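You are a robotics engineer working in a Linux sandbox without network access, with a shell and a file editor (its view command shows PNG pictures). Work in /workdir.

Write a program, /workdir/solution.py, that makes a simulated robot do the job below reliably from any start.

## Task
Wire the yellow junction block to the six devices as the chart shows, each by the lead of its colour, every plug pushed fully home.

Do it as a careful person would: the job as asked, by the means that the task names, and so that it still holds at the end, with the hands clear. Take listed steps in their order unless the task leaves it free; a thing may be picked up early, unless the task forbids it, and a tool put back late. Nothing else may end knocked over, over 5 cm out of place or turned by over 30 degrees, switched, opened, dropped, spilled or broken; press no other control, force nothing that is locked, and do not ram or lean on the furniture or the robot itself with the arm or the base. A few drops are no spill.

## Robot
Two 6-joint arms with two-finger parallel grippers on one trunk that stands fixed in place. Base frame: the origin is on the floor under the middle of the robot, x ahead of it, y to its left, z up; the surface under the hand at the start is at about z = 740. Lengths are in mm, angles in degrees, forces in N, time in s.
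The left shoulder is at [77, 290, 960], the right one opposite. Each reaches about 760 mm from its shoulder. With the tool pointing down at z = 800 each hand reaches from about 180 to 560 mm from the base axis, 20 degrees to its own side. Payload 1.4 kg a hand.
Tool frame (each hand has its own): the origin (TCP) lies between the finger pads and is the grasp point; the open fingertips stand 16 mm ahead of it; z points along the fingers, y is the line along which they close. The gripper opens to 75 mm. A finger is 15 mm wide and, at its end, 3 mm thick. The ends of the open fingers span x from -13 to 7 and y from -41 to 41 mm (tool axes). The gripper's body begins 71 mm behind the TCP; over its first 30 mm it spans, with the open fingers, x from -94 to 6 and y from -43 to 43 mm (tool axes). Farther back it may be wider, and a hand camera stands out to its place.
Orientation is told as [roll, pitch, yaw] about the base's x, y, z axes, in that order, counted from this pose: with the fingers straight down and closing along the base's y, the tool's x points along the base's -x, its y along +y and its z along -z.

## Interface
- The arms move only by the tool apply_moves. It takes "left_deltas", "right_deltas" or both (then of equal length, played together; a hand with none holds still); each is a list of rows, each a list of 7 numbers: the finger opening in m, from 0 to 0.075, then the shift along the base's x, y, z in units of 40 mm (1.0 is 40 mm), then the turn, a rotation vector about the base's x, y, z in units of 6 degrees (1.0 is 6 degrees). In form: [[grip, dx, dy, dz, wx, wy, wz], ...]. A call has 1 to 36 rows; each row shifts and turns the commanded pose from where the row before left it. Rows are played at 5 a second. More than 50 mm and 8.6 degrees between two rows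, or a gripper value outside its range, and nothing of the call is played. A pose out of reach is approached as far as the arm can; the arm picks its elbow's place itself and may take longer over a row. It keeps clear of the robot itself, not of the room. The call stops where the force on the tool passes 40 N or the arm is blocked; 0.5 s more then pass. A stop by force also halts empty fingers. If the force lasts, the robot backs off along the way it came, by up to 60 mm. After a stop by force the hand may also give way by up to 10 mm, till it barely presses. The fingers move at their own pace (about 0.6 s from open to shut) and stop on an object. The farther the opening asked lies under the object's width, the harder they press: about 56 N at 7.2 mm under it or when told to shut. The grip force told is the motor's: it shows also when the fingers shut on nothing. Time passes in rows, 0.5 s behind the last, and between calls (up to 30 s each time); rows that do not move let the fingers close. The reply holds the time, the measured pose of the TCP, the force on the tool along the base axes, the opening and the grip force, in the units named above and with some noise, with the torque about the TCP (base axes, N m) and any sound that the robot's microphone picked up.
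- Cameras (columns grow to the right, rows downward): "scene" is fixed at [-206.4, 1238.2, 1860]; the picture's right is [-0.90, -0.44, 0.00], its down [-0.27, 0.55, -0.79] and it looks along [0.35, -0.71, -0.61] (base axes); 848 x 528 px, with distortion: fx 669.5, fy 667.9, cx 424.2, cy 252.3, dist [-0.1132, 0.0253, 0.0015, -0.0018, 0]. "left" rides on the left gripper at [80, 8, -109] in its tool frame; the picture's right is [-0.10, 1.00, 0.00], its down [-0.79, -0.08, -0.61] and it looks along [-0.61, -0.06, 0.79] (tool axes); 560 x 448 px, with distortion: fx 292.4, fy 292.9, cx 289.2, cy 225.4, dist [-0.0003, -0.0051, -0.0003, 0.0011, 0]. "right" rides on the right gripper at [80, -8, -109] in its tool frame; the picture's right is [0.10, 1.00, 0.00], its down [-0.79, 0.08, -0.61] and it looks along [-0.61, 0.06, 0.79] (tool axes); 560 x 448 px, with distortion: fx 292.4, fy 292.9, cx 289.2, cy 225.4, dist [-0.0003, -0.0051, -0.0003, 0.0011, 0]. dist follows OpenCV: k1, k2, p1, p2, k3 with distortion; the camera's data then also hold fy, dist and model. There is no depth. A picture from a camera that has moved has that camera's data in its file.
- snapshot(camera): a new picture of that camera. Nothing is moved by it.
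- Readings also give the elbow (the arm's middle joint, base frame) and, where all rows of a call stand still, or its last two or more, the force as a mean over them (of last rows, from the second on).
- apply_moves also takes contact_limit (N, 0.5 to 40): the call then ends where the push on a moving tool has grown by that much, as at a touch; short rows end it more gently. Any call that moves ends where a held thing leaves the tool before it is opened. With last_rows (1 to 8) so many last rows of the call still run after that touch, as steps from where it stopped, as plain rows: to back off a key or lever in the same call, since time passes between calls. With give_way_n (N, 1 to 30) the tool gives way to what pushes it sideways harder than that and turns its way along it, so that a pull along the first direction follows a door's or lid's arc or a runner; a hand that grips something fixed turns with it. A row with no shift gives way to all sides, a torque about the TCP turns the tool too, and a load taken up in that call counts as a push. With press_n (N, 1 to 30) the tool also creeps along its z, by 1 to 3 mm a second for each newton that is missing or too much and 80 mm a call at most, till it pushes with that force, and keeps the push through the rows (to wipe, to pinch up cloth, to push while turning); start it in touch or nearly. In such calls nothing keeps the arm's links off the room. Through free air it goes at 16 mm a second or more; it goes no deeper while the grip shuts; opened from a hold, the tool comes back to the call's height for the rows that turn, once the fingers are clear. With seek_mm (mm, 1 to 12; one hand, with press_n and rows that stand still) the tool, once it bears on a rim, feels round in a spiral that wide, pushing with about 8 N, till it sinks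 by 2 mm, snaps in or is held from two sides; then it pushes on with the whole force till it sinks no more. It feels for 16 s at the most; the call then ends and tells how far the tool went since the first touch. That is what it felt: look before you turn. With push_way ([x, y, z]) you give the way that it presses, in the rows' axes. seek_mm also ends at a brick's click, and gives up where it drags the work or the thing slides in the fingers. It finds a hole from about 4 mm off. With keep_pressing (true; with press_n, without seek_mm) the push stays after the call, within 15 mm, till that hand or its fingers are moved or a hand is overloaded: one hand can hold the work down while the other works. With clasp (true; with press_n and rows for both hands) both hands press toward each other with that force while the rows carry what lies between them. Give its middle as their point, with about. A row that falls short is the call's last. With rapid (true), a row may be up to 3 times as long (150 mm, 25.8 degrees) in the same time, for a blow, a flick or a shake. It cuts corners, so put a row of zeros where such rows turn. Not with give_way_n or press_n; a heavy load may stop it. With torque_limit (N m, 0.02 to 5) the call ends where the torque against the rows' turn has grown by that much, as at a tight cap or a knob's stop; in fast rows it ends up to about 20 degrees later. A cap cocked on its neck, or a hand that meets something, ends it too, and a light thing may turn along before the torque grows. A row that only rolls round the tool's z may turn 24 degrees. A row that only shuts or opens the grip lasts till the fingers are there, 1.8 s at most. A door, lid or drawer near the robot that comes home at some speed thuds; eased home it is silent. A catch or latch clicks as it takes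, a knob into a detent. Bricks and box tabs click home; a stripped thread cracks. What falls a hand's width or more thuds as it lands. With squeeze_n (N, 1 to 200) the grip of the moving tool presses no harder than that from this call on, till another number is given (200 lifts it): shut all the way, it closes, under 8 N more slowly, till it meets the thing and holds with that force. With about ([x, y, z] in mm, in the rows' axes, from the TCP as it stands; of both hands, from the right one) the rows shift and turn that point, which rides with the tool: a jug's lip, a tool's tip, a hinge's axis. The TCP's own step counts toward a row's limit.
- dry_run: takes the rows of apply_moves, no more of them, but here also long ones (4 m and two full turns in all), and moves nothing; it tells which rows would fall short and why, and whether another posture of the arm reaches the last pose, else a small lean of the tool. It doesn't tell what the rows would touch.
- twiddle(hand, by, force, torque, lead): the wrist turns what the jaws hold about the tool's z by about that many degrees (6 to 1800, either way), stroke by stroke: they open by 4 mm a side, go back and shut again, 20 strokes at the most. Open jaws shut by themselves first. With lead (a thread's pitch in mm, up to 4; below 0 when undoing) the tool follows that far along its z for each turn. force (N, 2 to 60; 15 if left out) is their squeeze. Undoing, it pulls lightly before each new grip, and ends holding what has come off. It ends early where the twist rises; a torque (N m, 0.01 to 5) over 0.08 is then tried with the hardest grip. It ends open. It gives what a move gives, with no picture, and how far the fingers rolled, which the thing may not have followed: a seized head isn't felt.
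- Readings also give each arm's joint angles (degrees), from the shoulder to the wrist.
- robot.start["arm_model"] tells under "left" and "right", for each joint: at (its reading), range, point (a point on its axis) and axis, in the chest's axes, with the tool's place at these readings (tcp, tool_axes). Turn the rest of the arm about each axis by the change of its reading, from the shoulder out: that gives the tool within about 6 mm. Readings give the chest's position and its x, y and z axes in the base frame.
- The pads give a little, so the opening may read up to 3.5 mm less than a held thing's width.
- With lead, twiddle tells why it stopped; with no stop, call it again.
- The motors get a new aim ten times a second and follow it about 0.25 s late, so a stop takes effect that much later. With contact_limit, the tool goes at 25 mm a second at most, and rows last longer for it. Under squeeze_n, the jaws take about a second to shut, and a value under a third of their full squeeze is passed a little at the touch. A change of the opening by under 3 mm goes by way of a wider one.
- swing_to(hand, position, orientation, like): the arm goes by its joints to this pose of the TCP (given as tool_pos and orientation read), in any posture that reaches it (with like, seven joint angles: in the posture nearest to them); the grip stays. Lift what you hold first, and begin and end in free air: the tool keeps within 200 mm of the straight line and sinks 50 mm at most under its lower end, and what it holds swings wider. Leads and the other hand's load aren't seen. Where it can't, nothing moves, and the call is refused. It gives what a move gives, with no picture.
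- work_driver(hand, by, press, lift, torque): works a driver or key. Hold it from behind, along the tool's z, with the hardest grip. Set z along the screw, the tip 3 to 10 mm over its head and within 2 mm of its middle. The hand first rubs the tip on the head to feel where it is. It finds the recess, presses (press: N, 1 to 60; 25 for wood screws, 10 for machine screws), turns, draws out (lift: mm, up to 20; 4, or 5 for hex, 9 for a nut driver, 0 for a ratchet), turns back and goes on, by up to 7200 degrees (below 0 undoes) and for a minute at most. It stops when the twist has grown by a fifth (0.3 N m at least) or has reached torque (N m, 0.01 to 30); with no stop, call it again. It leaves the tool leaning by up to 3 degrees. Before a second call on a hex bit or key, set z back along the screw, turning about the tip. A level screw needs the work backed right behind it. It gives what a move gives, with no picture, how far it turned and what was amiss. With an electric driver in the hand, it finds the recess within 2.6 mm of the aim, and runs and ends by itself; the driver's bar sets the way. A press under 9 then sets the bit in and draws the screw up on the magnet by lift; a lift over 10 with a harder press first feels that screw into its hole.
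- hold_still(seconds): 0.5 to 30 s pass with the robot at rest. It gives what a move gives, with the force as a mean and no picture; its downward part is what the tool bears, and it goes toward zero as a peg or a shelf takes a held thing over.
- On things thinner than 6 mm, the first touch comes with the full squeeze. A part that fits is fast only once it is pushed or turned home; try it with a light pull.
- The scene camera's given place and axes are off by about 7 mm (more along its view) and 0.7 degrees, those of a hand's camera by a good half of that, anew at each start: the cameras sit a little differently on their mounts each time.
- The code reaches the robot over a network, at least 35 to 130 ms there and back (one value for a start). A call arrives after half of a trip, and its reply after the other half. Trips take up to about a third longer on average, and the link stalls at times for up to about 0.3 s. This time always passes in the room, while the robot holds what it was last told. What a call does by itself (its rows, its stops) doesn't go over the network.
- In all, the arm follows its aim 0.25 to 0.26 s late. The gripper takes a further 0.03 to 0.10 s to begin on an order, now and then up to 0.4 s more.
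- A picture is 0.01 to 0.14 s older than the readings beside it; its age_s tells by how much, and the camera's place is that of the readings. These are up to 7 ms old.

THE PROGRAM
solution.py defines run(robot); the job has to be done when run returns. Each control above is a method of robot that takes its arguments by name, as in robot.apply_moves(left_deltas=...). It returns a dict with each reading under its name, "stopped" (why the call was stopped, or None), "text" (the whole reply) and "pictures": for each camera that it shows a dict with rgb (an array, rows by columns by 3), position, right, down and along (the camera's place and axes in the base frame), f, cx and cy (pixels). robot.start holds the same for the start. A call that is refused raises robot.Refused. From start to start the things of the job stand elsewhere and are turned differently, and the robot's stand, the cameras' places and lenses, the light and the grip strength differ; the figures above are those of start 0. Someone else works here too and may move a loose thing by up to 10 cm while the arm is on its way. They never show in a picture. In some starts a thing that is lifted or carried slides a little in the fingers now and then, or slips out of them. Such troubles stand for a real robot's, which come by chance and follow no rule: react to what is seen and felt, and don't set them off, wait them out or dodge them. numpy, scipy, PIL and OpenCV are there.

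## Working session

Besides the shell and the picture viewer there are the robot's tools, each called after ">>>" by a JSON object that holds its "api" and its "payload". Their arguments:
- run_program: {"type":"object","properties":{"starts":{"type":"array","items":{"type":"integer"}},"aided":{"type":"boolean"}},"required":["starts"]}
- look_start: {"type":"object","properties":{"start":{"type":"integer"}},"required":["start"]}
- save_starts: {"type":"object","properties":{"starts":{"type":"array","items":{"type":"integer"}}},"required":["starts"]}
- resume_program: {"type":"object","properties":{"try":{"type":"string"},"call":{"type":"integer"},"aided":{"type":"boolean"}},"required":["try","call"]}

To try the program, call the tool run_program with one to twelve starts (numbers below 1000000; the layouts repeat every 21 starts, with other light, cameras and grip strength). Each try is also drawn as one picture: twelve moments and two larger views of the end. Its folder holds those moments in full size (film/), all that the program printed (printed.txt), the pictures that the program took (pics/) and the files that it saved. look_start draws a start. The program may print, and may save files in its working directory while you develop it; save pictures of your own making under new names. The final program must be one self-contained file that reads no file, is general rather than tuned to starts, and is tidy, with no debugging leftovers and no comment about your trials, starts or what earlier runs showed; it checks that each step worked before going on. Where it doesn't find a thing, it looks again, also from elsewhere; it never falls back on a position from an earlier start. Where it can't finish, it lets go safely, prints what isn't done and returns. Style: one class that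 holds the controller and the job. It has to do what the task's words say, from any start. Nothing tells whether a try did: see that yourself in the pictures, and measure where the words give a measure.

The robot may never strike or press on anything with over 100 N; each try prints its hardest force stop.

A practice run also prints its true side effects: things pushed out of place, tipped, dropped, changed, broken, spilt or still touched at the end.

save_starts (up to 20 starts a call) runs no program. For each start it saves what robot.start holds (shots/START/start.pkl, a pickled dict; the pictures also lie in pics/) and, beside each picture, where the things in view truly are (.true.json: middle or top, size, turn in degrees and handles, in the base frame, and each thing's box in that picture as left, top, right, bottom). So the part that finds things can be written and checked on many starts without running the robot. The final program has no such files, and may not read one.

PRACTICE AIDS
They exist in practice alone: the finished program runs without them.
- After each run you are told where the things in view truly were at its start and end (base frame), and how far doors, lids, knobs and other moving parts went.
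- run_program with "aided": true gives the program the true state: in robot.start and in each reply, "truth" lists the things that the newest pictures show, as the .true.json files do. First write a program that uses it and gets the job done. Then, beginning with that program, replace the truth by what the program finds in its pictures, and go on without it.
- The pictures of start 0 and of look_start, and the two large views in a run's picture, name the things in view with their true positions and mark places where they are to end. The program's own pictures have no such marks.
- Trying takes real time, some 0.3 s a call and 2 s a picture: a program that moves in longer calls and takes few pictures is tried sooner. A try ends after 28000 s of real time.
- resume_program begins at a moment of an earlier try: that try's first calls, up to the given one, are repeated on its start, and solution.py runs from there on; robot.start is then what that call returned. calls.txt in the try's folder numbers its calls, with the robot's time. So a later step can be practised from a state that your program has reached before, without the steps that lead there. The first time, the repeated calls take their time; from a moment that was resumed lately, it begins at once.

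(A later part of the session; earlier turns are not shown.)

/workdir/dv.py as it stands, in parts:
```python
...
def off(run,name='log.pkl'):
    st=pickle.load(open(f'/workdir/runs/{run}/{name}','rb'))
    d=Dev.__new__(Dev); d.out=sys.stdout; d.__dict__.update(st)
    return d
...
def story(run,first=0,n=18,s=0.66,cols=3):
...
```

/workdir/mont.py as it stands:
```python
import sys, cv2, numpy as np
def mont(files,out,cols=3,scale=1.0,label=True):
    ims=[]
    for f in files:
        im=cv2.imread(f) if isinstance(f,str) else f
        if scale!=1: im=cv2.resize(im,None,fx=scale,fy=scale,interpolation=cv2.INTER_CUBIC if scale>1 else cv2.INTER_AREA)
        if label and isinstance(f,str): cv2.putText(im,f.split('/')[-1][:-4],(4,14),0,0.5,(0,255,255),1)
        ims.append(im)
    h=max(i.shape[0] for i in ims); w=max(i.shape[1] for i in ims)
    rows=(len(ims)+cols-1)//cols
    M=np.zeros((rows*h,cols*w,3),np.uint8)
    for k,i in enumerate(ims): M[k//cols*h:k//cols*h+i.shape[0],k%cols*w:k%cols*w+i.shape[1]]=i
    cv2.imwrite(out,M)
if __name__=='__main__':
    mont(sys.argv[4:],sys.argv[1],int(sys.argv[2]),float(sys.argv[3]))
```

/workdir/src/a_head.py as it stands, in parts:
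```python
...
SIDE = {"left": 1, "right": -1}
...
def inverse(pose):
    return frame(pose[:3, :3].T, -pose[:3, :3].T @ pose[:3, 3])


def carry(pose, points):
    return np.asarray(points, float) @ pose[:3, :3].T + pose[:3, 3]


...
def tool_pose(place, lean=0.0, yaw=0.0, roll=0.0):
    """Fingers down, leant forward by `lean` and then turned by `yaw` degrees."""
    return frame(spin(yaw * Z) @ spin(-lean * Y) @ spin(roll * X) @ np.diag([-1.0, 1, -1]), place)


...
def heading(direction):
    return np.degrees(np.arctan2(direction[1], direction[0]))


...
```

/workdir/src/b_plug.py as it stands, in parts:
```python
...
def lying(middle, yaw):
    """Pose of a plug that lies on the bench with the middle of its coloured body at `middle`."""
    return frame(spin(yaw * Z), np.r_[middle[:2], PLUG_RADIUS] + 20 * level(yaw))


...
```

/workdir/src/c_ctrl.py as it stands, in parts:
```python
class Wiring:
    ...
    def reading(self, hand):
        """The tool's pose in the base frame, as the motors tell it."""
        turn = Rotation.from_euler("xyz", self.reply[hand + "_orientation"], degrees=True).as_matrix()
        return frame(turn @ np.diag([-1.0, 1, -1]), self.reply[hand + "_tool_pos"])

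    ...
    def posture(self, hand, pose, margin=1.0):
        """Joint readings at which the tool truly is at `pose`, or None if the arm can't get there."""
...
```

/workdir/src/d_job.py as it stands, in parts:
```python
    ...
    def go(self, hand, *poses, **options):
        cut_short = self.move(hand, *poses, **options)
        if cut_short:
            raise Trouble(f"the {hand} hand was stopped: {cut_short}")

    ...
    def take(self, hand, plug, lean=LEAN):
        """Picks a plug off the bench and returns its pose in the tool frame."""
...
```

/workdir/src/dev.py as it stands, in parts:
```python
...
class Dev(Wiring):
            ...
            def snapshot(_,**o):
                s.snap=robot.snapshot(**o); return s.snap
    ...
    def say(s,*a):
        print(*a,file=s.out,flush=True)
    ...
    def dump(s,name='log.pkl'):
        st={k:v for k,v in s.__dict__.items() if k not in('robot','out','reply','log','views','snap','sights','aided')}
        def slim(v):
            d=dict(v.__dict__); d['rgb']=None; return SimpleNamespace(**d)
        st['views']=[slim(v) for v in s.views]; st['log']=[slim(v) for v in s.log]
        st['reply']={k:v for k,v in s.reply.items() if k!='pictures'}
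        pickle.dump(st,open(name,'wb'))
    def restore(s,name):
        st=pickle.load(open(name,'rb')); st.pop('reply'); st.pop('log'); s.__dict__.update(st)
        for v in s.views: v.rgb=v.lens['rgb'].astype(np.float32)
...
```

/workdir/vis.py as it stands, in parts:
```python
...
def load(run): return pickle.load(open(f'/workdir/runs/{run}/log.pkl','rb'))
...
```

```bash
cd /workdir && cat src/d_job.py; cat src/dev.py exp.py dv.py build.sh
```

```text
    # ------------------------------------------------------------ finding the plugs

    def sight(self, hand):
        view = self.look(hand)
        return Sight(view.lens, self.camera(view), hand_mask(view.lens, self.mount(hand), view.opening))

    def missing(self, colour):
        return [socket for socket, wanted in self.wanted.items() if wanted == colour and socket not in self.home]

    def survey(self, hand):
        """The loose plugs, seen from above; both hands end parked."""
        colours = [colour for colour in COLOURS if self.missing(colour)]
        self.move(hand, tool_pose((-200, SIDE[hand] * 110, 245), 8), grip=OPEN, rest=2)
        self.sights = [self.sight(hand)]
        self.park(hand)
        self.sights += [self.sight(each) for each in SIDE]
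        found = distinct([plug for sight in self.sights
                          for plug in sight.plugs(np.array([-170, sight.camera[1, 3]]), 240, colours)])
        return [plug for colour in colours
                for plug in [plug for plug in found if plug.colour == colour and plug.match > 0.75][:len(self.missing(colour))]]

    # ------------------------------------------------------------ one plug

    def can_reach(self, hand, pose):
        camera = self.station @ pose @ self.mount(hand)
        return camera[0, 3] > 205 and self.posture(hand, pose, 4) is not None

    def can_take(self, hand, plug, lean=LEAN):
        pose = plug @ inverse(held(lean))
        return self.can_reach(hand, pose) and self.can_reach(hand, shifted(pose, CARRY_Z * Z))

    def can_plug(self, hand, socket):
        return all(self.can_reach(hand, frame(place=self.socket(socket) + off) @ inverse(held(LEAN)))
                   for off in (5 * X, 40 * Z - 60 * X))

    def go(self, hand, *poses, **options):
        cut_short = self.move(hand, *poses, **options)
        if cut_short:
            raise Trouble(f"the {hand} hand was stopped: {cut_short}")

    def settle(self, hand, pose):
        """Makes up for what the arm trails behind its command."""
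        for _ in range(2):
            shift, turn = gap(self.tool(hand), pose)
            if np.abs(shift).max() < 0.7:
                break
            self.play({hand: [(self.arms[hand].grip, self.station[:3, :3] @ shift, STILL)] + self.rest(hand, 2)})

    def rest(self, hand, rows):
        return [(self.arms[hand].grip, STILL, STILL)] * rows

    def take(self, hand, plug, lean=LEAN):
        """Picks a plug off the bench and returns its pose in the tool frame."""
        pose = plug.pose @ inverse(held(lean))
        self.go(hand, shifted(pose, 120 * Z), shifted(pose, CARRY_Z * Z), grip=AJAR, rest=2)
        seen = self.sight(hand).plugs(middle_of(plug.pose), 40, [plug.colour])
        seen = [other for other in seen if other.match > 0.75 and other.pose[:3, 0] @ plug.pose[:3, 0] > 0.9]
        if not seen:
            raise Trouble(f"the {plug.colour} plug has moved")
        plug = seen[0]
        pose = plug.pose @ inverse(held(lean))
        self.go(hand, shifted(pose, 20 * Z), rest=1)
        self.move(hand, shifted(pose, 4 * Z), shifted(pose, -3 * Z), step=3, contact_limit=7, rest=2)
        tool = self.tool(hand)
        height = carry(tool, FINGERTIP)[2]
        self.note('touch', plug.colour, round(plug.match, 2), round(plug.clutter, 2), 'height', height.round(1))
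        if height > 9:
            raise Trouble(f"something is in the way beside the {plug.colour} plug")
        self.set_grip(hand, 0)
        if not 10.5 < self.reply[hand + "_width"] < 15:
            raise Trouble(f"the {plug.colour} plug was not gripped cleanly")
        along = (carry(tool, FINGERTIP) - carry(pose, FINGERTIP)) @ plug.pose[:3, 0]
        hold = held(lean + turn_of(pose[:3, :3].T @ tool[:3, :3])[1] * -1, HOLD_AT + along, height - 1 if height > 4 else 0)
        self.check(hand, hold, plug.colour, 'shut')
        self.go(hand, shifted(pose, (CARRY_Z - PLUG_RADIUS) * Z))
        return hold

    def carry_to(self, hand, hold, goal):
        """Carries the held plug over the leads to above `goal`, clear of the boxes."""
        start = self.tool(hand) @ hold
        way = [shifted(pose, (min(0, -60 - pose[0, 3]), 0, CARRY_Z - pose[2, 3])) for pose in (start, goal)]
        self.go(hand, *(pose @ inverse(hold) for pose in way))

    def put_down(self, hand, hold, goal):
        self.carry_to(hand, hold, goal)
        pose = goal @ inverse(hold)
        self.go(hand, shifted(pose, 20 * Z))
        self.move(hand, shifted(pose, Z), step=4, contact_limit=7)
        self.let_go(hand)

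    def let_go(self, hand):
        self.set_grip(hand, AJAR)
        tool = self.tool(hand)
        back = shifted(tool, -40 * tool[:3, 2])
        self.move(hand, back, shifted(back, max(0, 130 - back[2, 3]) * Z))

    def socket_seen(self, hand, socket):
        """Where the hand's picture shows a socket that it is close to."""
        view = self.look(hand)
        centre = self.socket(socket)
        places, _ = self.rings_in(view, centre[1] + 22, centre[1] - 22, 22)
        if not len(places):
            return None
        return np.r_[0, min(places, key=lambda place: np.linalg.norm(place - centre[1:]))]

    def pressing(self, hand, pose, point, force):
        """The command under which the soft arm rests at `pose` while `point` pushes along x with `force`."""
        model = self.arms[hand].model
        angles = self.posture(hand, pose)
        if angles is None:
            raise Trouble(f"the {hand} hand cannot reach {pose[:3, 3].round()}")
        tool, axes, points = forward(model, angles)
        torque = np.einsum("ij,ij->i", axes, np.cross(carry(tool, point) - points, self.station[:3, 0] * force))
        return forward(model, angles + GIVE * torque / 1000)[0]

    def press(self, hand, pose, point, forces, offset):
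        rows, last = [], self.arms[hand].aim
        for force in forces:
            goal = shifted(self.pressing(hand, pose, point, force), offset)
            rows.append((self.arms[hand].grip, *gap(last, goal)))
            last = goal
        return self.play({hand: rows})

    def plug_in(self, hand, hold, socket):
        """Pushes the held plug home and lets go of it."""
        def at(place):
            return frame(place=place) @ inverse(hold)

        centre = self.socket(socket)
        self.carry_to(hand, hold, frame(place=centre))
        self.check(hand, hold, self.wanted[socket], 'carried')
        self.go(hand, at(centre - 50 * X), at(centre - 34 * X), step=15, rest=2)
        seen = self.socket_seen(hand, socket)
        self.note('socket', socket, None if seen is None else (seen - centre).round(1))
        if seen is not None:
            centre = seen
        for nudge in (STILL, 2.5 * Z, -2.5 * Z, 2.5 * Y, -2.5 * Y):
            near = at(centre + nudge - (PIN + 4) * X)
            self.go(hand, near, step=8, rest=2)
            self.settle(hand, near)
            self.check(hand, hold, self.wanted[socket], 'near')
            offset = self.arms[hand].aim[:3, 3] - self.pressing(hand, near, hold[:3, 3], 0)[:3, 3]
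            home = at(centre + nudge)
            self.go_by(hand, 3, self.station[:3, 0] * (PIN + 4) / 3)
            stop = self.press(hand, home, hold[:3, 3], [2, 4, 6, 8, 10, 12, 14, 15, 15, 15], offset)
            snap = "snap" in self.reply["text"]
            deep = (self.tool(hand) @ hold)[0, 3]
            self.press(hand, home, hold[:3, 3], [11, 7, 3, 0, -2, -4, -4, -4] if not stop else [0, -2, -4, -4, -4], offset)
            depth = (self.tool(hand) @ hold)[0, 3]
            self.note('push', nudge, snap, 'deep', deep.round(1), 'pulled', depth.round(1), stop)
            if snap and depth > -12:
                self.press(hand, home, hold[:3, 3], [-2, 0, 1, 1], offset)
                self.check(hand, hold, self.wanted[socket], 'home')
                self.let_go(hand)
                self.home.add(socket)
                return
            self.go(hand, at(centre - 25 * X))
        raise Trouble(f"the {self.wanted[socket]} plug did not go in")

    def go_by(self, hand, rows, shift):
        return self.play({hand: [(self.arms[hand].grip, shift, STILL)] * rows})

    # ------------------------------------------------------------ the job

    def free_spot(self, hand, lean, takers, near):
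        """The clearest place where this hand can lay a plug for one of the `takers` to plug in."""
        def cost(spot):
            points = carry(spot, grid(np.array([-50, -22, 0]), 2 * X, 2 * Y, 32, 23))
            shown = [sight.at(np.where(sight.on_bench, sight.solid, np.nan), points) for sight in self.sights]
            shown = [np.nanmean(each) for each in shown if np.isfinite(each).mean() > 0.9]
            return 1000 * (np.mean(shown) if shown else 0.3) + np.linalg.norm(middle_of(spot) - near) / 5

        spots = [lying((x, y), 0) for x in range(-150, -60, 20) for y in range(-360, 400, 15)]
        for spot in sorted(spots, key=cost):
            if self.can_take(hand, spot, lean) and any(self.can_take(taker, spot) for taker in takers):
                return spot
        return None

    def options(self, plugs):
        for plug in plugs:
            place = middle_of(plug.pose)
            mates = [middle_of(other.pose) for other in plugs if other.colour == plug.colour and other is not plug]
            sockets = self.missing(plug.colour)
            for socket in sockets:
                cost = 400 * plug.clutter + 60 * sum(colour == plug.colour and np.linalg.norm(spot - place) < 40
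                                                     for colour, spot in self.setbacks)
                if len(sockets) == 2:
                    other = sum(sockets) - socket
                    outward = np.sign(self.sockets[socket] - self.sockets[other])
                    cost += 40
                    if mates:
                        cost += 50 * (outward * (place[1] - mates[0][1]) < 0)
                        cost += 20 * (outward * (self.sockets[socket] + self.sockets[other] - place[1] - mates[0][1]) < 0)
                    span = sorted(self.sockets[k] for k in sockets)
                    cost += 8 * sum(span[0] - 20 < middle_of(each.pose)[1] < span[1] + 20
                                    for each in plugs if each.colour != plug.colour)
                pluggers = [hand for hand in SIDE if self.can_plug(hand, socket)]
                for hand, side in SIDE.items():
                    if self.can_take(hand, plug.pose):
                        yield (cost + 100 * (hand not in pluggers) - side * (place[1] + self.sockets[socket]) / 200,
                               plug, hand, socket, pluggers)

    def wire(self):
        hand = "left"
        for _ in range(30):
            if len(self.home) == len(self.wanted):
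                break
            plugs = self.survey(hand)
            self.note('plugs', [(p.colour, middle_of(p.pose)[:2].round().tolist(), round(heading(p.pose[:3, 0])), round(p.match, 2), round(p.clutter, 2)) for p in plugs])
            options = list(self.options(plugs))
            if not options:
                self.note('== end')
                break
            _, plug, hand, socket, pluggers = min(options, key=lambda option: option[0])
            self.note('== job', plug.colour, middle_of(plug.pose)[:2].round(), hand, socket, pluggers)
            try:
                hold = self.take(hand, plug)
                try:
                    if hand in pluggers:
                        self.plug_in(hand, hold, socket)
                    else:
                        self.put_down(hand, hold, self.free_spot(hand, LEAN, pluggers, self.socket(socket)))
                except Trouble:
                    if self.reply[hand + "_width"] > 8:
                        self.put_down(hand, hold, self.free_spot(hand, LEAN, pluggers, self.tool(hand)[:3, 3]))
                    raise
            except Trouble as trouble:
                self.note('TROUBLE', trouble)
                self.setbacks.append((plug.colour, middle_of(plug.pose)))
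                self.let_go(hand)
        for hand in SIDE:
            self.park(hand)


import pickle, time
class Dev(Wiring):
    def __init__(s, robot):
        s.log=[]; s.out=open('dev.txt','w')
        s.aided='truth' in robot.start
        class R:
            def __getattr__(_,k): return getattr(robot,k)
            def snapshot(_,**o):
                s.snap=robot.snapshot(**o); return s.snap
        super().__init__(R())
    def say(s,*a):
        print(*a,file=s.out,flush=True)
    def play(s, rows, **o):
        r=super().play(rows,**o); R=s.reply
        for h in rows:
            T=s.tool(h); e=gap(s.reading(h),s.arms[h].aim)
            s.say('  t',R['time'],h[0],'n',len(rows[h]),o,'tcp',T[:3,3].round(1),'lag',e[0].round(1),'F',R[h+'_contact_force'],R.get(h+'_mean force',''),'w',R[h+'_width'],R[h+'_grip_force'],(R['stopped'] or '')[:110], *[l for l in R['text'].split('\n') if not l.startswith(('left_','right_','chest','time','left joints','right joints','stopped'))])
        return r
    def look(s,h,tag=''):
        v=super().look(h); v.tag=tag; v.time=s.reply['time']
        v.truth=None
        s.log.append(v); s.say('LOOK',len(s.log)-1,h,tag)
        return v
    def truth(s):
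        r=s.robot.snapshot(camera='scene'); out=[]
        for t in r.get('truth',[]):
            if 'plug' in t['name']:
                out.append((t['name'].split()[0],carry(inverse(s.station),t['centre']),t['yaw']+90-heading(s.station[:3,0]),t['tilt']))
        return out
    def note(s,*a):
        s.say('#',s.reply['time'],*a)
    def check(s,h,hold,colour,tag):
        if not s.aided: return
        v=s.look(h,tag+' '+colour); v.hold=hold; v.colour=colour
        c=carry(s.tool(h)@hold,-18*X)
        tr=[(n,p,y,t) for n,p,y,t in s.truths(v) if n==colour and np.linalg.norm(p-c)<40]
        v.truth=tr; v.model=c
        s.say('#   ',tag,'model',c.round(1),'truth',[(p.round(1).tolist(),round(y),t) for n,p,y,t in tr])
    def truths(s,v):
        return [(t['name'].split()[0],carry(inverse(s.station),t['centre']),t['yaw']+90-heading(s.station[:3,0]),t['tilt']) for t in s.snap.get('truth',[]) if 'plug' in t['name']]
    def dump(s,name='log.pkl'):
        st={k:v for k,v in s.__dict__.items() if k not in('robot','out','reply','log','views','snap','sights','aided')}
        def slim(v):
            d=dict(v.__dict__); d['rgb']=None; return SimpleNamespace(**d)
        st['views']=[slim(v) for v in s.views]; st['log']=[slim(v) for v in s.log]
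        st['reply']={k:v for k,v in s.reply.items() if k!='pictures'}
        pickle.dump(st,open(name,'wb'))
    def restore(s,name):
        st=pickle.load(open(name,'rb')); st.pop('reply'); st.pop('log'); s.__dict__.update(st)
        for v in s.views: v.rgb=v.lens['rgb'].astype(np.float32)
    def report(s):
        s.say('station',s.station[:3,3].round(1),round(heading(s.station[:3,0]),2),'sag',s.sag.round(2),'sockets',np.round(s.sockets,1))
        for h,a in s.arms.items(): s.say(h,a.offsets.round(2),a.mount_error.round(2),None if a.fingertips is None else a.fingertips[2].round(1).tolist())
        s.say('views',[(len(v.sockets),round(float(np.abs(project(v.lens,s.camera(v),[s.socket(k) for k in v.sockets])-list(v.sockets.values())).max()),1)) for v in s.views])
np.set_printoptions(suppress=True,linewidth=200)
def run(robot):
    d=Dev(robot)
    try:
        d.calibrate(); d.report(); d.dump('cal.pkl')
        dev=sorted(range(6,len(d.sockets)),key=lambda k:-d.sockets[k])
        d.wanted=dict(enumerate('grey orange green purple black yellow'.split()))
        d.wanted.update(zip(dev,'orange green purple grey yellow black'.split()))
        d.wire(); print('home',len(d.home),'setbacks',len(d.setbacks))
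    finally:
        d.dump()
import sys
exec(open('/workdir/lib.py').read())
from mont import mont
def off(run,name='log.pkl'):
    st=pickle.load(open(f'/workdir/runs/{run}/{name}','rb'))
    d=Dev.__new__(Dev); d.out=sys.stdout; d.__dict__.update(st)
    return d
def get(d,i):
    v=d.log[i]; v.rgb=v.lens['rgb'].astype(np.float32); return v
def upimg(v,lab=None,box=None,s=1,gamma=0.7):
    im=(np.clip((v.lens['rgb'][::-1,::-1,::-1]/255.)**gamma*1.1,0,1)*255).astype(np.uint8)
    if box: im=im[box[1]:box[3],box[0]:box[2]]
    im=cv2.resize(im,None,fx=s,fy=s,interpolation=cv2.INTER_CUBIC)
    if lab is not None: cv2.putText(im,str(lab),(4,18),0,0.6,(0,255,255),2)
    return im
def sight(d,v):
    return Sight(v.lens,d.camera(v),hand_mask(v.lens,d.mount(v.hand),v.opening))
def draw(S,plugs,s=1.0,box=None,lab=None,gamma=.7):
    im=(np.clip((S.lens['rgb'][...,::-1]/255.)**gamma*1.1,0,1)*255).astype(np.uint8)
    H,W=im.shape[:2]
    im=cv2.resize(im,None,fx=s,fy=s,interpolation=cv2.INTER_CUBIC); txt=[]
    def cont(m,c):
        m=cv2.resize(m.astype(np.float32),None,fx=s,fy=s)>.5
        cv2.drawContours(im,cv2.findContours(m.astype(np.uint8),cv2.RETR_LIST,cv2.CHAIN_APPROX_NONE)[0],-1,c,1)
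    cont(S.hidden,(255,255,0))
    for p in plugs:
        pose=getattr(p,'pose',p)
        c,m=S.cover(S.rays.reshape(-1,3),pose)
        cont(m.reshape(H,W),(255,255,255)); cont(c.reshape(H,W),(0,0,255))
        if hasattr(p,'match'): txt.append((f'{p.colour[:3]}{p.match:.2f}',project(S.lens,S.camera,pose[:3,3])))
    im=np.ascontiguousarray(im[::-1,::-1])
    for t,q in txt: cv2.putText(im,t,(int((W-q[0])*s)-20,int((H-q[1])*s)-12),0,.4,(0,255,255),1)
    if box: im=np.ascontiguousarray(im[int(box[1]*s):int(box[3]*s),int(box[0]*s):int(box[2]*s)])
    if lab is not None: cv2.putText(im,str(lab),(4,18),0,0.5,(0,255,255),1)
    return im
def mosaic(d,views,s=0.6,z=7.,lab=None):
    pts=grid(np.array([20,480,z]),-Y/s,-X/s,int(920*s),int(320*s)); acc=0; ws=1e-9
    for v in views:
        v.rgb=v.lens['rgb'].astype(np.float32); cam=d.camera(v); px=project(v.lens,cam,pts)
        im=sample(v.rgb,px); m=sample((~hand_mask(v.lens,d.mount(v.hand),v.opening)).astype(np.float32),px)
        ok=np.nan_to_num(m)>.99; im=np.nan_to_num(im); im=im/np.median(im[ok],axis=0)*(105,125,150)
        w=ok*np.exp(-np.abs(pts[...,1]-cam[1,3])/6.)
        w=w/1e-30*1e-30; acc=acc+im*w[...,None]; ws=ws*0+ws+w if np.ndim(ws) else w+1e-300
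    im=np.ascontiguousarray(np.clip(acc/ws[...,None],0,255).astype(np.uint8)[...,::-1])
    if lab: cv2.putText(im,lab,(4,im.shape[0]-6),0,0.5,(0,255,255),1)
    return im
def story(run,first=0,n=18,s=0.66,cols=3):
    import re
    d=off(run); L=open(f'/workdir/runs/{run}/dev.txt').read().split('\n'); looks=[]; ims=[]
    for l in L:
        if l.startswith('LOOK'): looks.append(int(l.split()[1]))
        if '== job' in l or '== end' in l:
            sv=[d.log[i] for i in looks[-5:] if d.log[i].opening>70 and d.camera(d.log[i])[2,3]>300][-3:]
            if len(ims)<first or len(ims)>=first+n: ims.append(None); continue
            ims.append(mosaic(d,sv,s,lab=f'{len(ims)} '+l[2:].replace('== job','').replace("'",'')[:56]))
    mont([i for i in ims if i is not None],'tmp/a.png',cols)
cd /workdir; cat src/a_*.py $(ls src/b_*.py 2>/dev/null) src/c_*.py $(ls src/d_*.py 2>/dev/null) src/dev.py > lib.py; cat lib.py exp.py > solution.py; python3 -m py_compile solution.py
```

```bash
cd /workdir && ls runs runs/011_start9 | head -40; grep '^#' runs/011_start9/dev.txt | grep -E 'job|TROUBLE|touch|push|socket' | cut -c1-150 | head -90
```

```text
runs:
003_start0
004_start0
004_start5
004_start9
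005_start0
005_start9
006_start9
007_start9
008_start9
009_start9
010_start0
010_start12
010_start16
010_start2
010_start3
010_start7
011_start2
011_start9

runs/011_start9:
cal.pkl
calls.txt
dev.txt
film
film.png
log.pkl
pics
printed.txt
solution.py
# 65.0 == job orange [-135.  177.] left 1 ['left']
# 73.7 touch orange 0.99 0.0 height 1.8
# 80.0 socket 1 [0.  1.  0.2]
# 87.8 push [0. 0. 0.] True deep 6.7 pulled -3.2 None
# 96.7 == job purple [-60. 256.] left 3 ['left', 'right']
# 106.0 touch purple 0.99 0.0 height 0.8
# 113.2 socket 3 [0.  1.3 0. ]
# 122.2 push [0. 0. 0.] False deep -2.7 pulled -23.4 None
# 131.8 push [0.  0.  2.5] True deep 5.7 pulled -4.9 None
# 141.3 == job purple [-85. 330.] left 8 ['left']
# 151.2 touch purple 0.99 0.0 height 1.4
# 158.4 socket 8 [0.  1.7 0.1]
# 165.7 push [0. 0. 0.] False deep -16.7 pulled -15.6 stopped in row 10 (left hand): the arm was blocked; the commanded pose is now the measured one
# 176.0 push [0.  0.  2.5] True deep -2.8 pulled -5.3 stopped in row 10 (left hand): the arm was blocked; the commanded pose is now the measured one
# 185.4 == job green [-100. -385.] right 2 ['left', 'right']
# 194.3 touch green 0.99 0.0 height 0.5
# 202.4 socket 2 [ 0.  -2.6 -0.1]
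# 212.6 push [0. 0. 0.] True deep 8.0 pulled -3.1 None
# 222.3 == job yellow [-108. -217.] right 6 ['right']
# 231.6 touch yellow 0.98 0.0 height 1.4
# 238.0 socket 6 [ 0.  -2.5 -0.6]
# 246.3 push [0. 0. 0.] False deep -18.9 pulled -12.5 stopped in row 10 (right hand): the arm was blocked; the commanded pose is now the measured one
# 256.4 push [0.  0.  2.5] True deep -1.2 pulled -4.6 stopped in row 9 (right hand): the force on the tool passed its limit at 40 N (the readings are 
# 266.5 == job black [-147.  -72.] right 10 ['right']
# 276.3 touch black 0.96 0.0 height 2.6
# 283.5 socket 10 [ 0.   0.2 -1.1]
# 291.9 push [0. 0. 0.] False deep -20.7 pulled -12.5 stopped in row 10 (right hand): the arm was blocked; the commanded pose is now the measured one
# 301.9 push [0.  0.  2.5] True deep -2.5 pulled -5.1 stopped in row 8 (right hand): the force on the tool passed its limit at 40 N (the readings are 
# 311.8 == job black [-141.    8.] right 4 ['left', 'right']
# 321.4 touch black 0.91 0.0 height 15.6
# 321.4 TROUBLE something is in the way beside the black plug
# 330.0 == job grey [-127.  -31.] left 0 ['left']
# 340.5 touch grey 0.99 0.0 height 2.8
# 347.1 socket 0 None
# 356.1 push [0. 0. 0.] False deep 0.5 pulled -26.2 None
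# 365.7 push [0.  0.  2.5] False deep 5.7 pulled -4.2 None
# 375.3 push [-0.  -0.  -2.5] False deep 0.4 pulled -26.3 None
# 386.0 push [0.  2.5 0. ] False deep 0.5 pulled -25.4 None
# 397.0 push [-0.  -2.5 -0. ] False deep 0.5 pulled -25.1 None
# 404.7 TROUBLE the grey plug did not go in
# 411.3 == job yellow [ -35. -146.] right 5 ['right']
# 420.5 touch yellow 0.98 0.0 height 0.3
# 427.5 socket 5 [ 0.  -2.  -0.1]
# 437.8 push [0. 0. 0.] False deep -3.1 pulled -26.2 None
# 447.3 push [0.  0.  2.5] True deep 5.4 pulled -4.4 None
# 456.4 == job grey [-117. -116.] right 9 ['right']
# 465.9 touch grey 0.94 0.36 height 1.9
# 472.1 socket 9 None
# 481.8 push [0. 0. 0.] False deep -20.7 pulled -11.3 stopped in row 10 (right hand): the arm was blocked; the commanded pose is now the measured one
# 492.2 push [0.  0.  2.5] False deep -17.6 pulled -22.1 stopped in row 10 (right hand): the arm was blocked; the commanded pose is now the measured o
# 502.4 push [-0.  -0.  -2.5] False deep -21.0 pulled -19.2 stopped in row 10 (right hand): the arm was blocked; the commanded pose is now the measure
# 512.6 push [0.  2.5 0. ] False deep -20.8 pulled -18.1 stopped in row 10 (right hand): the arm was blocked; the commanded pose is now the measured o
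# 522.6 push [-0.  -2.5 -0. ] True deep -1.2 pulled -4.0 stopped in row 9 (right hand): the force on the tool passed its limit at 40 N (the readings a
# 536.5 == job grey [-75.  97.] left 0 ['left']
# 545.7 touch grey 0.99 0.0 height 2.0
# 552.1 socket 0 [0.  1.3 0.1]
# 561.2 push [0. 0. 0.] False deep -2.2 pulled -26.3 None
# 569.8 push [0.  0.  2.5] True deep 6.0 pulled -4.0 None
# 578.7 == job orange [-109.  245.] left 11 ['left']
# 587.5 touch orange 0.99 0.0 height 1.9
# 595.0 socket 11 [ 0.   0.2 -0.4]
# 602.1 push [0. 0. 0.] False deep -17.0 pulled -16.3 stopped in row 10 (left hand): the arm was blocked; the commanded pose is now the measured one
# 612.2 push [0.  0.  2.5] True deep -3.5 pulled -5.3 stopped in row 9 (left hand): the force on the tool passed its limit at 40 N (the readings are f
# 622.5 == job black [-120.  -99.] right 4 ['left', 'right']
# 631.3 touch black 0.94 0.0 height 2.2
# 639.2 socket 4 [ 0.  -2.1  0. ]
# 647.0 push [0. 0. 0.] False deep -0.8 pulled -24.4 None
# 656.6 push [0.  0.  2.5] True deep 7.8 pulled -2.5 None
```

View /workdir/start0/pics/000_scene.png

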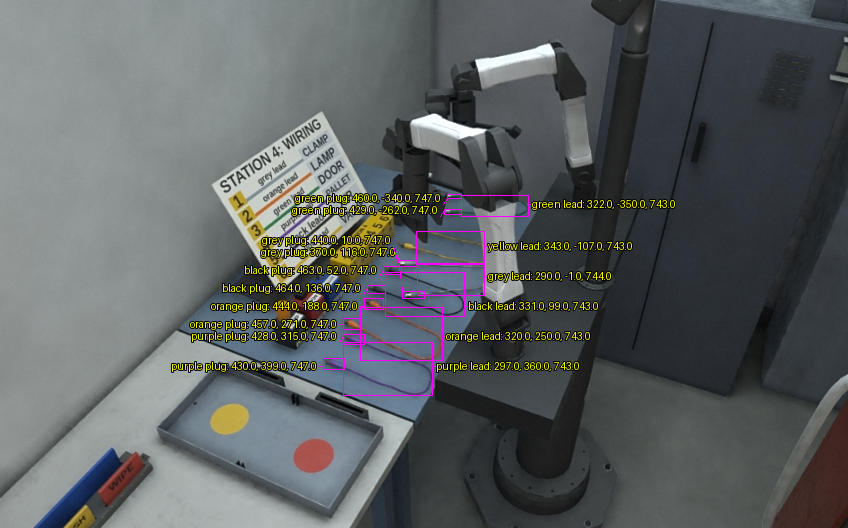

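```bash
cd /workdir && cat runs/011_start9/printed.txt | tail -5; cat runs/011_start2/printed.txt | tail -5; python3 -c "
from dv import *
story('011_start9',0,18)"
```

```text
home 11 setbacks 2
home 9 setbacks 21
```

View /workdir/tmp/a.png

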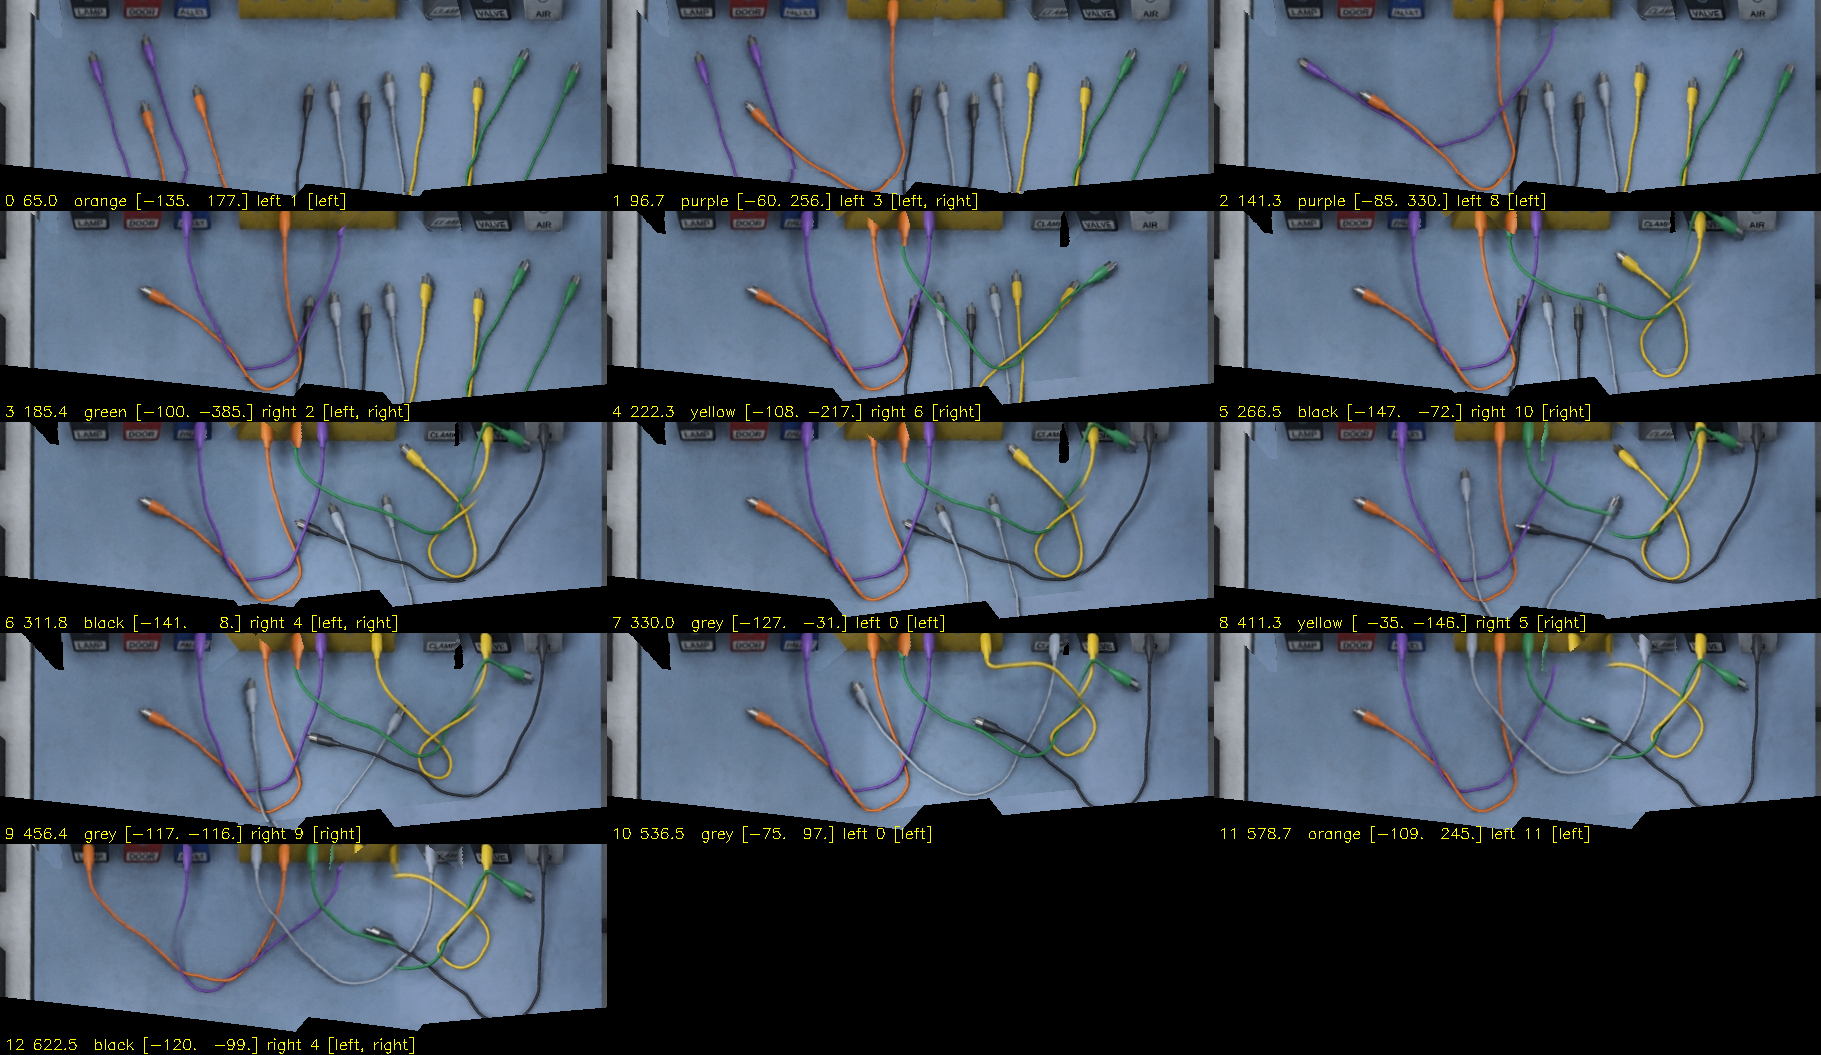

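```bash
cd /workdir && cat > t9.py <<'E'
from dv import *
d=off('011_start2'); print(d.station[:3,3], np.round(d.sockets))
for z in (400,480,560):
  for lean in (25,50,70,90):
    out=[]
    for x in (-120,-180):
      ok=[y for y in range(-400,401,20) if d.posture('right',tool_pose((x,y,z),lean),4) is not None]
      out.append((x,min(ok) if ok else None,max(ok) if ok else None,len(ok)))
    print(z,lean,out)
print(d.arms['right'].model.limits)
E
python3 t9.py; grep -n -m3 -E 'plugs|job' runs/011_start2/dev.txt | cut -c1-700; sed -n 1,3p runs/011_start2/calls.txt; grep -c . runs/011_start2/calls.txt; awk '$0~/6[0-9]\.[0-9]/' runs/011_start2/calls.txt | head -12 | cut -c1-120
```

```text
[538.04690624  16.21737067 739.79478049] [  95.   57.   19.  -19.  -57.  -95.  268. -267.  191. -191. -344.  345.]
400 25 [(-120, None, None, 0), (-180, None, None, 0)]
400 50 [(-120, -400, -20, 20), (-180, -400, 0, 21)]
400 70 [(-120, -400, 100, 26), (-180, -400, 100, 26)]
400 90 [(-120, -400, 200, 31), (-180, -400, 200, 31)]
480 25 [(-120, None, None, 0), (-180, None, None, 0)]
480 50 [(-120, -400, -180, 12), (-180, -400, -180, 12)]
480 70 [(-120, -400, 20, 22), (-180, -400, 20, 22)]
480 90 [(-120, -400, 140, 28), (-180, -400, 160, 29)]
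560 25 [(-120, None, None, 0), (-180, None, None, 0)]
560 50 [(-120, None, None, 0), (-180, None, None, 0)]
560 70 [(-120, -400, -120, 15), (-180, -400, -120, 15)]
560 90 [(-120, -400, 60, 24), (-180, -400, 80, 25)]
[[-148.  173.]
 [ -88.  118.]
 [   2.  175.]
 [ -88.   88.]
 [   2.  178.]
 [-118.  118.]]
46:# 63.1 plugs [('orange', [-151.0, 166.0], 16, 0.99, 0.85), ('orange', [-146.0, 233.0], 14, 0.99, 0.28), ('yellow', [-69.0, -276.0], 21, 0.99, 0.09), ('yellow', [-101.0, -200.0], 24, 0.99, 0.06), ('green', [-181.0, -282.0], 31, 0.99, 0.0), ('green', [-140.0, -354.0], 30, 0.99, 0.0), ('purple', [-81.0, 287.0], 16, 0.98, 0.0), ('purple', [-54.0, 208.0], 16, 0.98, 0.07), ('grey', [-63.0, -30.0], -10, 0.97, 0.0), ('grey', [-78.0, -112.0], -10, 0.95, 0.04), ('black', [-126.0, 94.0], -17, 0.99, 0.0), ('black', [-142.0, 20.0], -17, 0.97, 0.0)]
47:# 63.1 == job grey [-63. -30.] left 0 ['left']
80:# 96.7 plugs [('orange', [-146.0, 233.0], 14, 0.99, 0.24), ('orange', [-152.0, 163.0], 17, 0.99, 0.78), ('yellow', [-69.0, -277.0], 21, 0.99, 0.08), ('yellow', [-101.0, -200.0], 23, 0.99, 0.08), ('green', [-140.0, -354.0], 30, 0.99, 0.0), ('green', [-182.0, -282.0], 31, 0.99, 0.0), ('purple', [-81.0, 287.0], 16, 0.99, 0.0), ('purple', [-55.0, 205.0], 16, 0.99, 0.0), ('grey', [-78.0, -112.0], -28, 0.96, 0.0), ('black', [-143.0, 18.0], -18, 0.97, 0.0), ('black', [-127.0, 92.0], -18, 0.97, 0.51)]
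1 2.4 s apply_moves
2 4.5 s apply_moves
3 7.3 s apply_moves
663
37 60.6 s apply_moves
38 60.6 s snapshot
39 63.1 s apply_moves
40 63.1 s snapshot
41 63.3 s snapshot
42 69.5 s apply_moves
43 69.6 s snapshot
115 160.0 s apply_moves
116 162.4 s apply_moves
117 164.0 s apply_moves
118 165.4 s apply_moves
119 165.5 s snapshot
```

```bash
cd /workdir && cat > exp.py <<'E'
def run(robot):
    d=Dev(robot); d.restore('/workdir/runs/011_start2/cal.pkl')
    for h in SIDE: d.arms[h].aim=d.reading(h)
    shots=[]
    def shot(tag):
        r=robot.snapshot(camera='scene'); shots.append((tag,r['pictures']['scene']['rgb']))
        d.say('#',tag,[(n,p.round().tolist(),round(y),t) for n,p,y,t in [(t['name'].split()[0],carry(inverse(d.station),t['centre']),t['yaw']+90-heading(d.station[:3,0]),t['tilt']) for t in r.get('truth',[]) if 'plug' in t['name']] if n in('green','yellow')])
    try:
        h='right'
        d.wanted={0:'green',1:'green'}
        plug=SimpleNamespace(colour='green',pose=lying((-181,-282),31))
        hold=d.take(h,plug)
        for x,y,z,lean in ((-160,-260,180,35),(-150,-230,300,55),(-140,-200,420,75),(-130,-150,560,90),(-120,60,560,90)):
            d.go(h,tool_pose((x,y,z),lean),step=15,rest=3); shot(f'up{z}')
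        for x,y,z,lean in ((-130,60,480,85),(-190,50,400,70),(-230,20,300,55),(-230,-40,200,40),(-170,-50,120,28),(-90,10,80,25)):
            d.go(h,tool_pose((x,y,z),lean),step=15,rest=3); shot(f'down{z}')
    finally:
        d.dump(); pickle.dump(shots,open('shots.pkl','wb'))
E
sh build.sh; cat mont.py
```

```text
import sys, cv2, numpy as np
def mont(files,out,cols=3,scale=1.0,label=True):
    ims=[]
    for f in files:
        im=cv2.imread(f) if isinstance(f,str) else f
        if scale!=1: im=cv2.resize(im,None,fx=scale,fy=scale,interpolation=cv2.INTER_CUBIC if scale>1 else cv2.INTER_AREA)
        if label and isinstance(f,str): cv2.putText(im,f.split('/')[-1][:-4],(4,14),0,0.5,(0,255,255),1)
        ims.append(im)
    h=max(i.shape[0] for i in ims); w=max(i.shape[1] for i in ims)
    rows=(len(ims)+cols-1)//cols
    M=np.zeros((rows*h,cols*w,3),np.uint8)
    for k,i in enumerate(ims): M[k//cols*h:k//cols*h+i.shape[0],k%cols*w:k%cols*w+i.shape[1]]=i
    cv2.imwrite(out,M)
if __name__=='__main__':
    mont(sys.argv[4:],sys.argv[1],int(sys.argv[2]),float(sys.argv[3]))
```

>>> {"api": "resume_program", "payload": {"try": "011_start2", "call": 41, "aided": true}}

```text
start 2: the program ran to its end; ended at 105 s after 29 calls; force stops 0; side effects: green lead a is still touched; picture: runs/012_start2/film.png
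truly, at the start (base frame, mm): grey lead middle [335.0, -25.0, 743.0]; grey plug middle [472.0, -6.0, 747.0], turned -100.0 degrees; grey plug middle [458.0, -89.0, 747.0], turned -100.0 degrees; orange lead middle [257.0, 195.0, 744.0]; orange plug middle [388.0, 258.0, 747.0], turned -76.0 degrees; orange plug middle [383.0, 191.0, 747.0], turned -73.0 degrees; green lead middle [260.0, -360.0, 742.0]; green plug middle [354.0, -258.0, 747.0], turned -59.0 degrees; green plug middle [396.0, -331.0, 747.0], turned -60.0 degrees; purple lead middle [341.0, 236.0, 743.0]; purple plug middle [454.0, 312.0, 747.0], turned -74.0 degrees; purple plug middle [481.0, 233.0, 747.0], turned -74.0 degrees; black lead middle [274.0, 116.0, 745.0]; black plug middle [410.0, 118.0, 747.0], turned -107.0 degrees; black plug middle [393.0, 43.0, 747.0], turned -108.0 degrees; yellow lead middle [328.0, -259.0, 744.0]
truly, at the end (base frame, mm): grey lead middle [335.0, -25.0, 743.0]; grey plug middle [472.0, -6.0, 747.0], turned -100.0 degrees; grey plug middle [458.0, -89.0, 747.0], turned -100.0 degrees; orange lead middle [257.0, 195.0, 744.0]; orange plug middle [388.0, 258.0, 747.0], turned -76.0 degrees; orange plug middle [383.0, 191.0, 747.0], turned -73.0 degrees; green lead middle [283.0, 47.0, 781.0]; green plug middle [449.0, 36.0, 810.0], turned -90.0 degrees; green plug middle [351.0, 83.0, 747.0], turned -52.0 degrees; purple lead middle [341.0, 236.0, 743.0]; purple plug middle [454.0, 312.0, 747.0], turned -74.0 degrees; purple plug middle [481.0, 233.0, 747.0], turned -74.0 degrees; black lead middle [274.0, 115.0, 745.0]; black plug middle [410.0, 118.0, 747.0], turned -107.0 degrees; black plug middle [393.0, 43.0, 747.0], turned -104.0 degrees; yellow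 lead middle [321.0, -240.0, 743.0]
```

```bash
cd /workdir && cat > sh.py <<'E'
import sys,pickle,cv2
from mont import mont
S=pickle.load(open(f'runs/{sys.argv[1]}/shots.pkl','rb'))
ims=[]
for t,im in S:
    im=cv2.resize(im[20:440,280:640,::-1],None,fx=1.2,fy=1.2,interpolation=cv2.INTER_CUBIC); im=((im/255.)**.7*255).astype('uint8'); cv2.putText(im,t,(4,18),0,.6,(0,255,255),2); ims.append(im)
mont(ims,'tmp/a.png',4)
E
python3 sh.py 012_start2; grep -E '^# (up|down)' runs/012_start2/dev.txt | cut -c1-230
```

```text
# up180 [('green', [-153.0, -256.0, 171.0], 1, 100), ('green', [-124.0, -369.0, 7.0], -5, 90)]
# up300 [('green', [-141.0, -224.0, 295.0], 1, 119), ('green', [-123.0, -380.0, 7.0], -35, 90)]
# up420 [('green', [-131.0, -190.0, 420.0], 1, 139), ('green', [-166.0, -321.0, 14.0], 198, 62)]
# up560 [('green', [-125.0, -137.0, 566.0], 1, 155), ('green', [-143.0, -76.0, 88.0], 181, 10)]
# up560 [('green', [-123.0, 70.0, 567.0], 1, 155), ('green', [-153.0, 42.0, 86.0], 182, 5)]
# down480 [('green', [-130.0, 71.0, 483.0], 1, 151), ('green', [-168.0, 46.0, 26.0], 185, 16)]
# down400 [('green', [-190.0, 61.0, 398.0], 1, 136), ('green', [-186.0, 45.0, 15.0], 217, 58)]
# down300 [('green', [-230.0, 28.0, 294.0], 1, 121), ('green', [-188.0, 43.0, 10.0], -82, 78)]
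# down200 [('green', [-229.0, -34.0, 192.0], 1, 106), ('green', [-186.0, 47.0, 7.0], 3, 90)]
# down120 [('green', [-168.0, -44.0, 110.0], 1, 94), ('green', [-186.0, 47.0, 7.0], -2, 90)]
# down80 [('green', [-89.0, 18.0, 70.0], 1, 91), ('green', [-188.0, 64.0, 7.0], 39, 89)]
```

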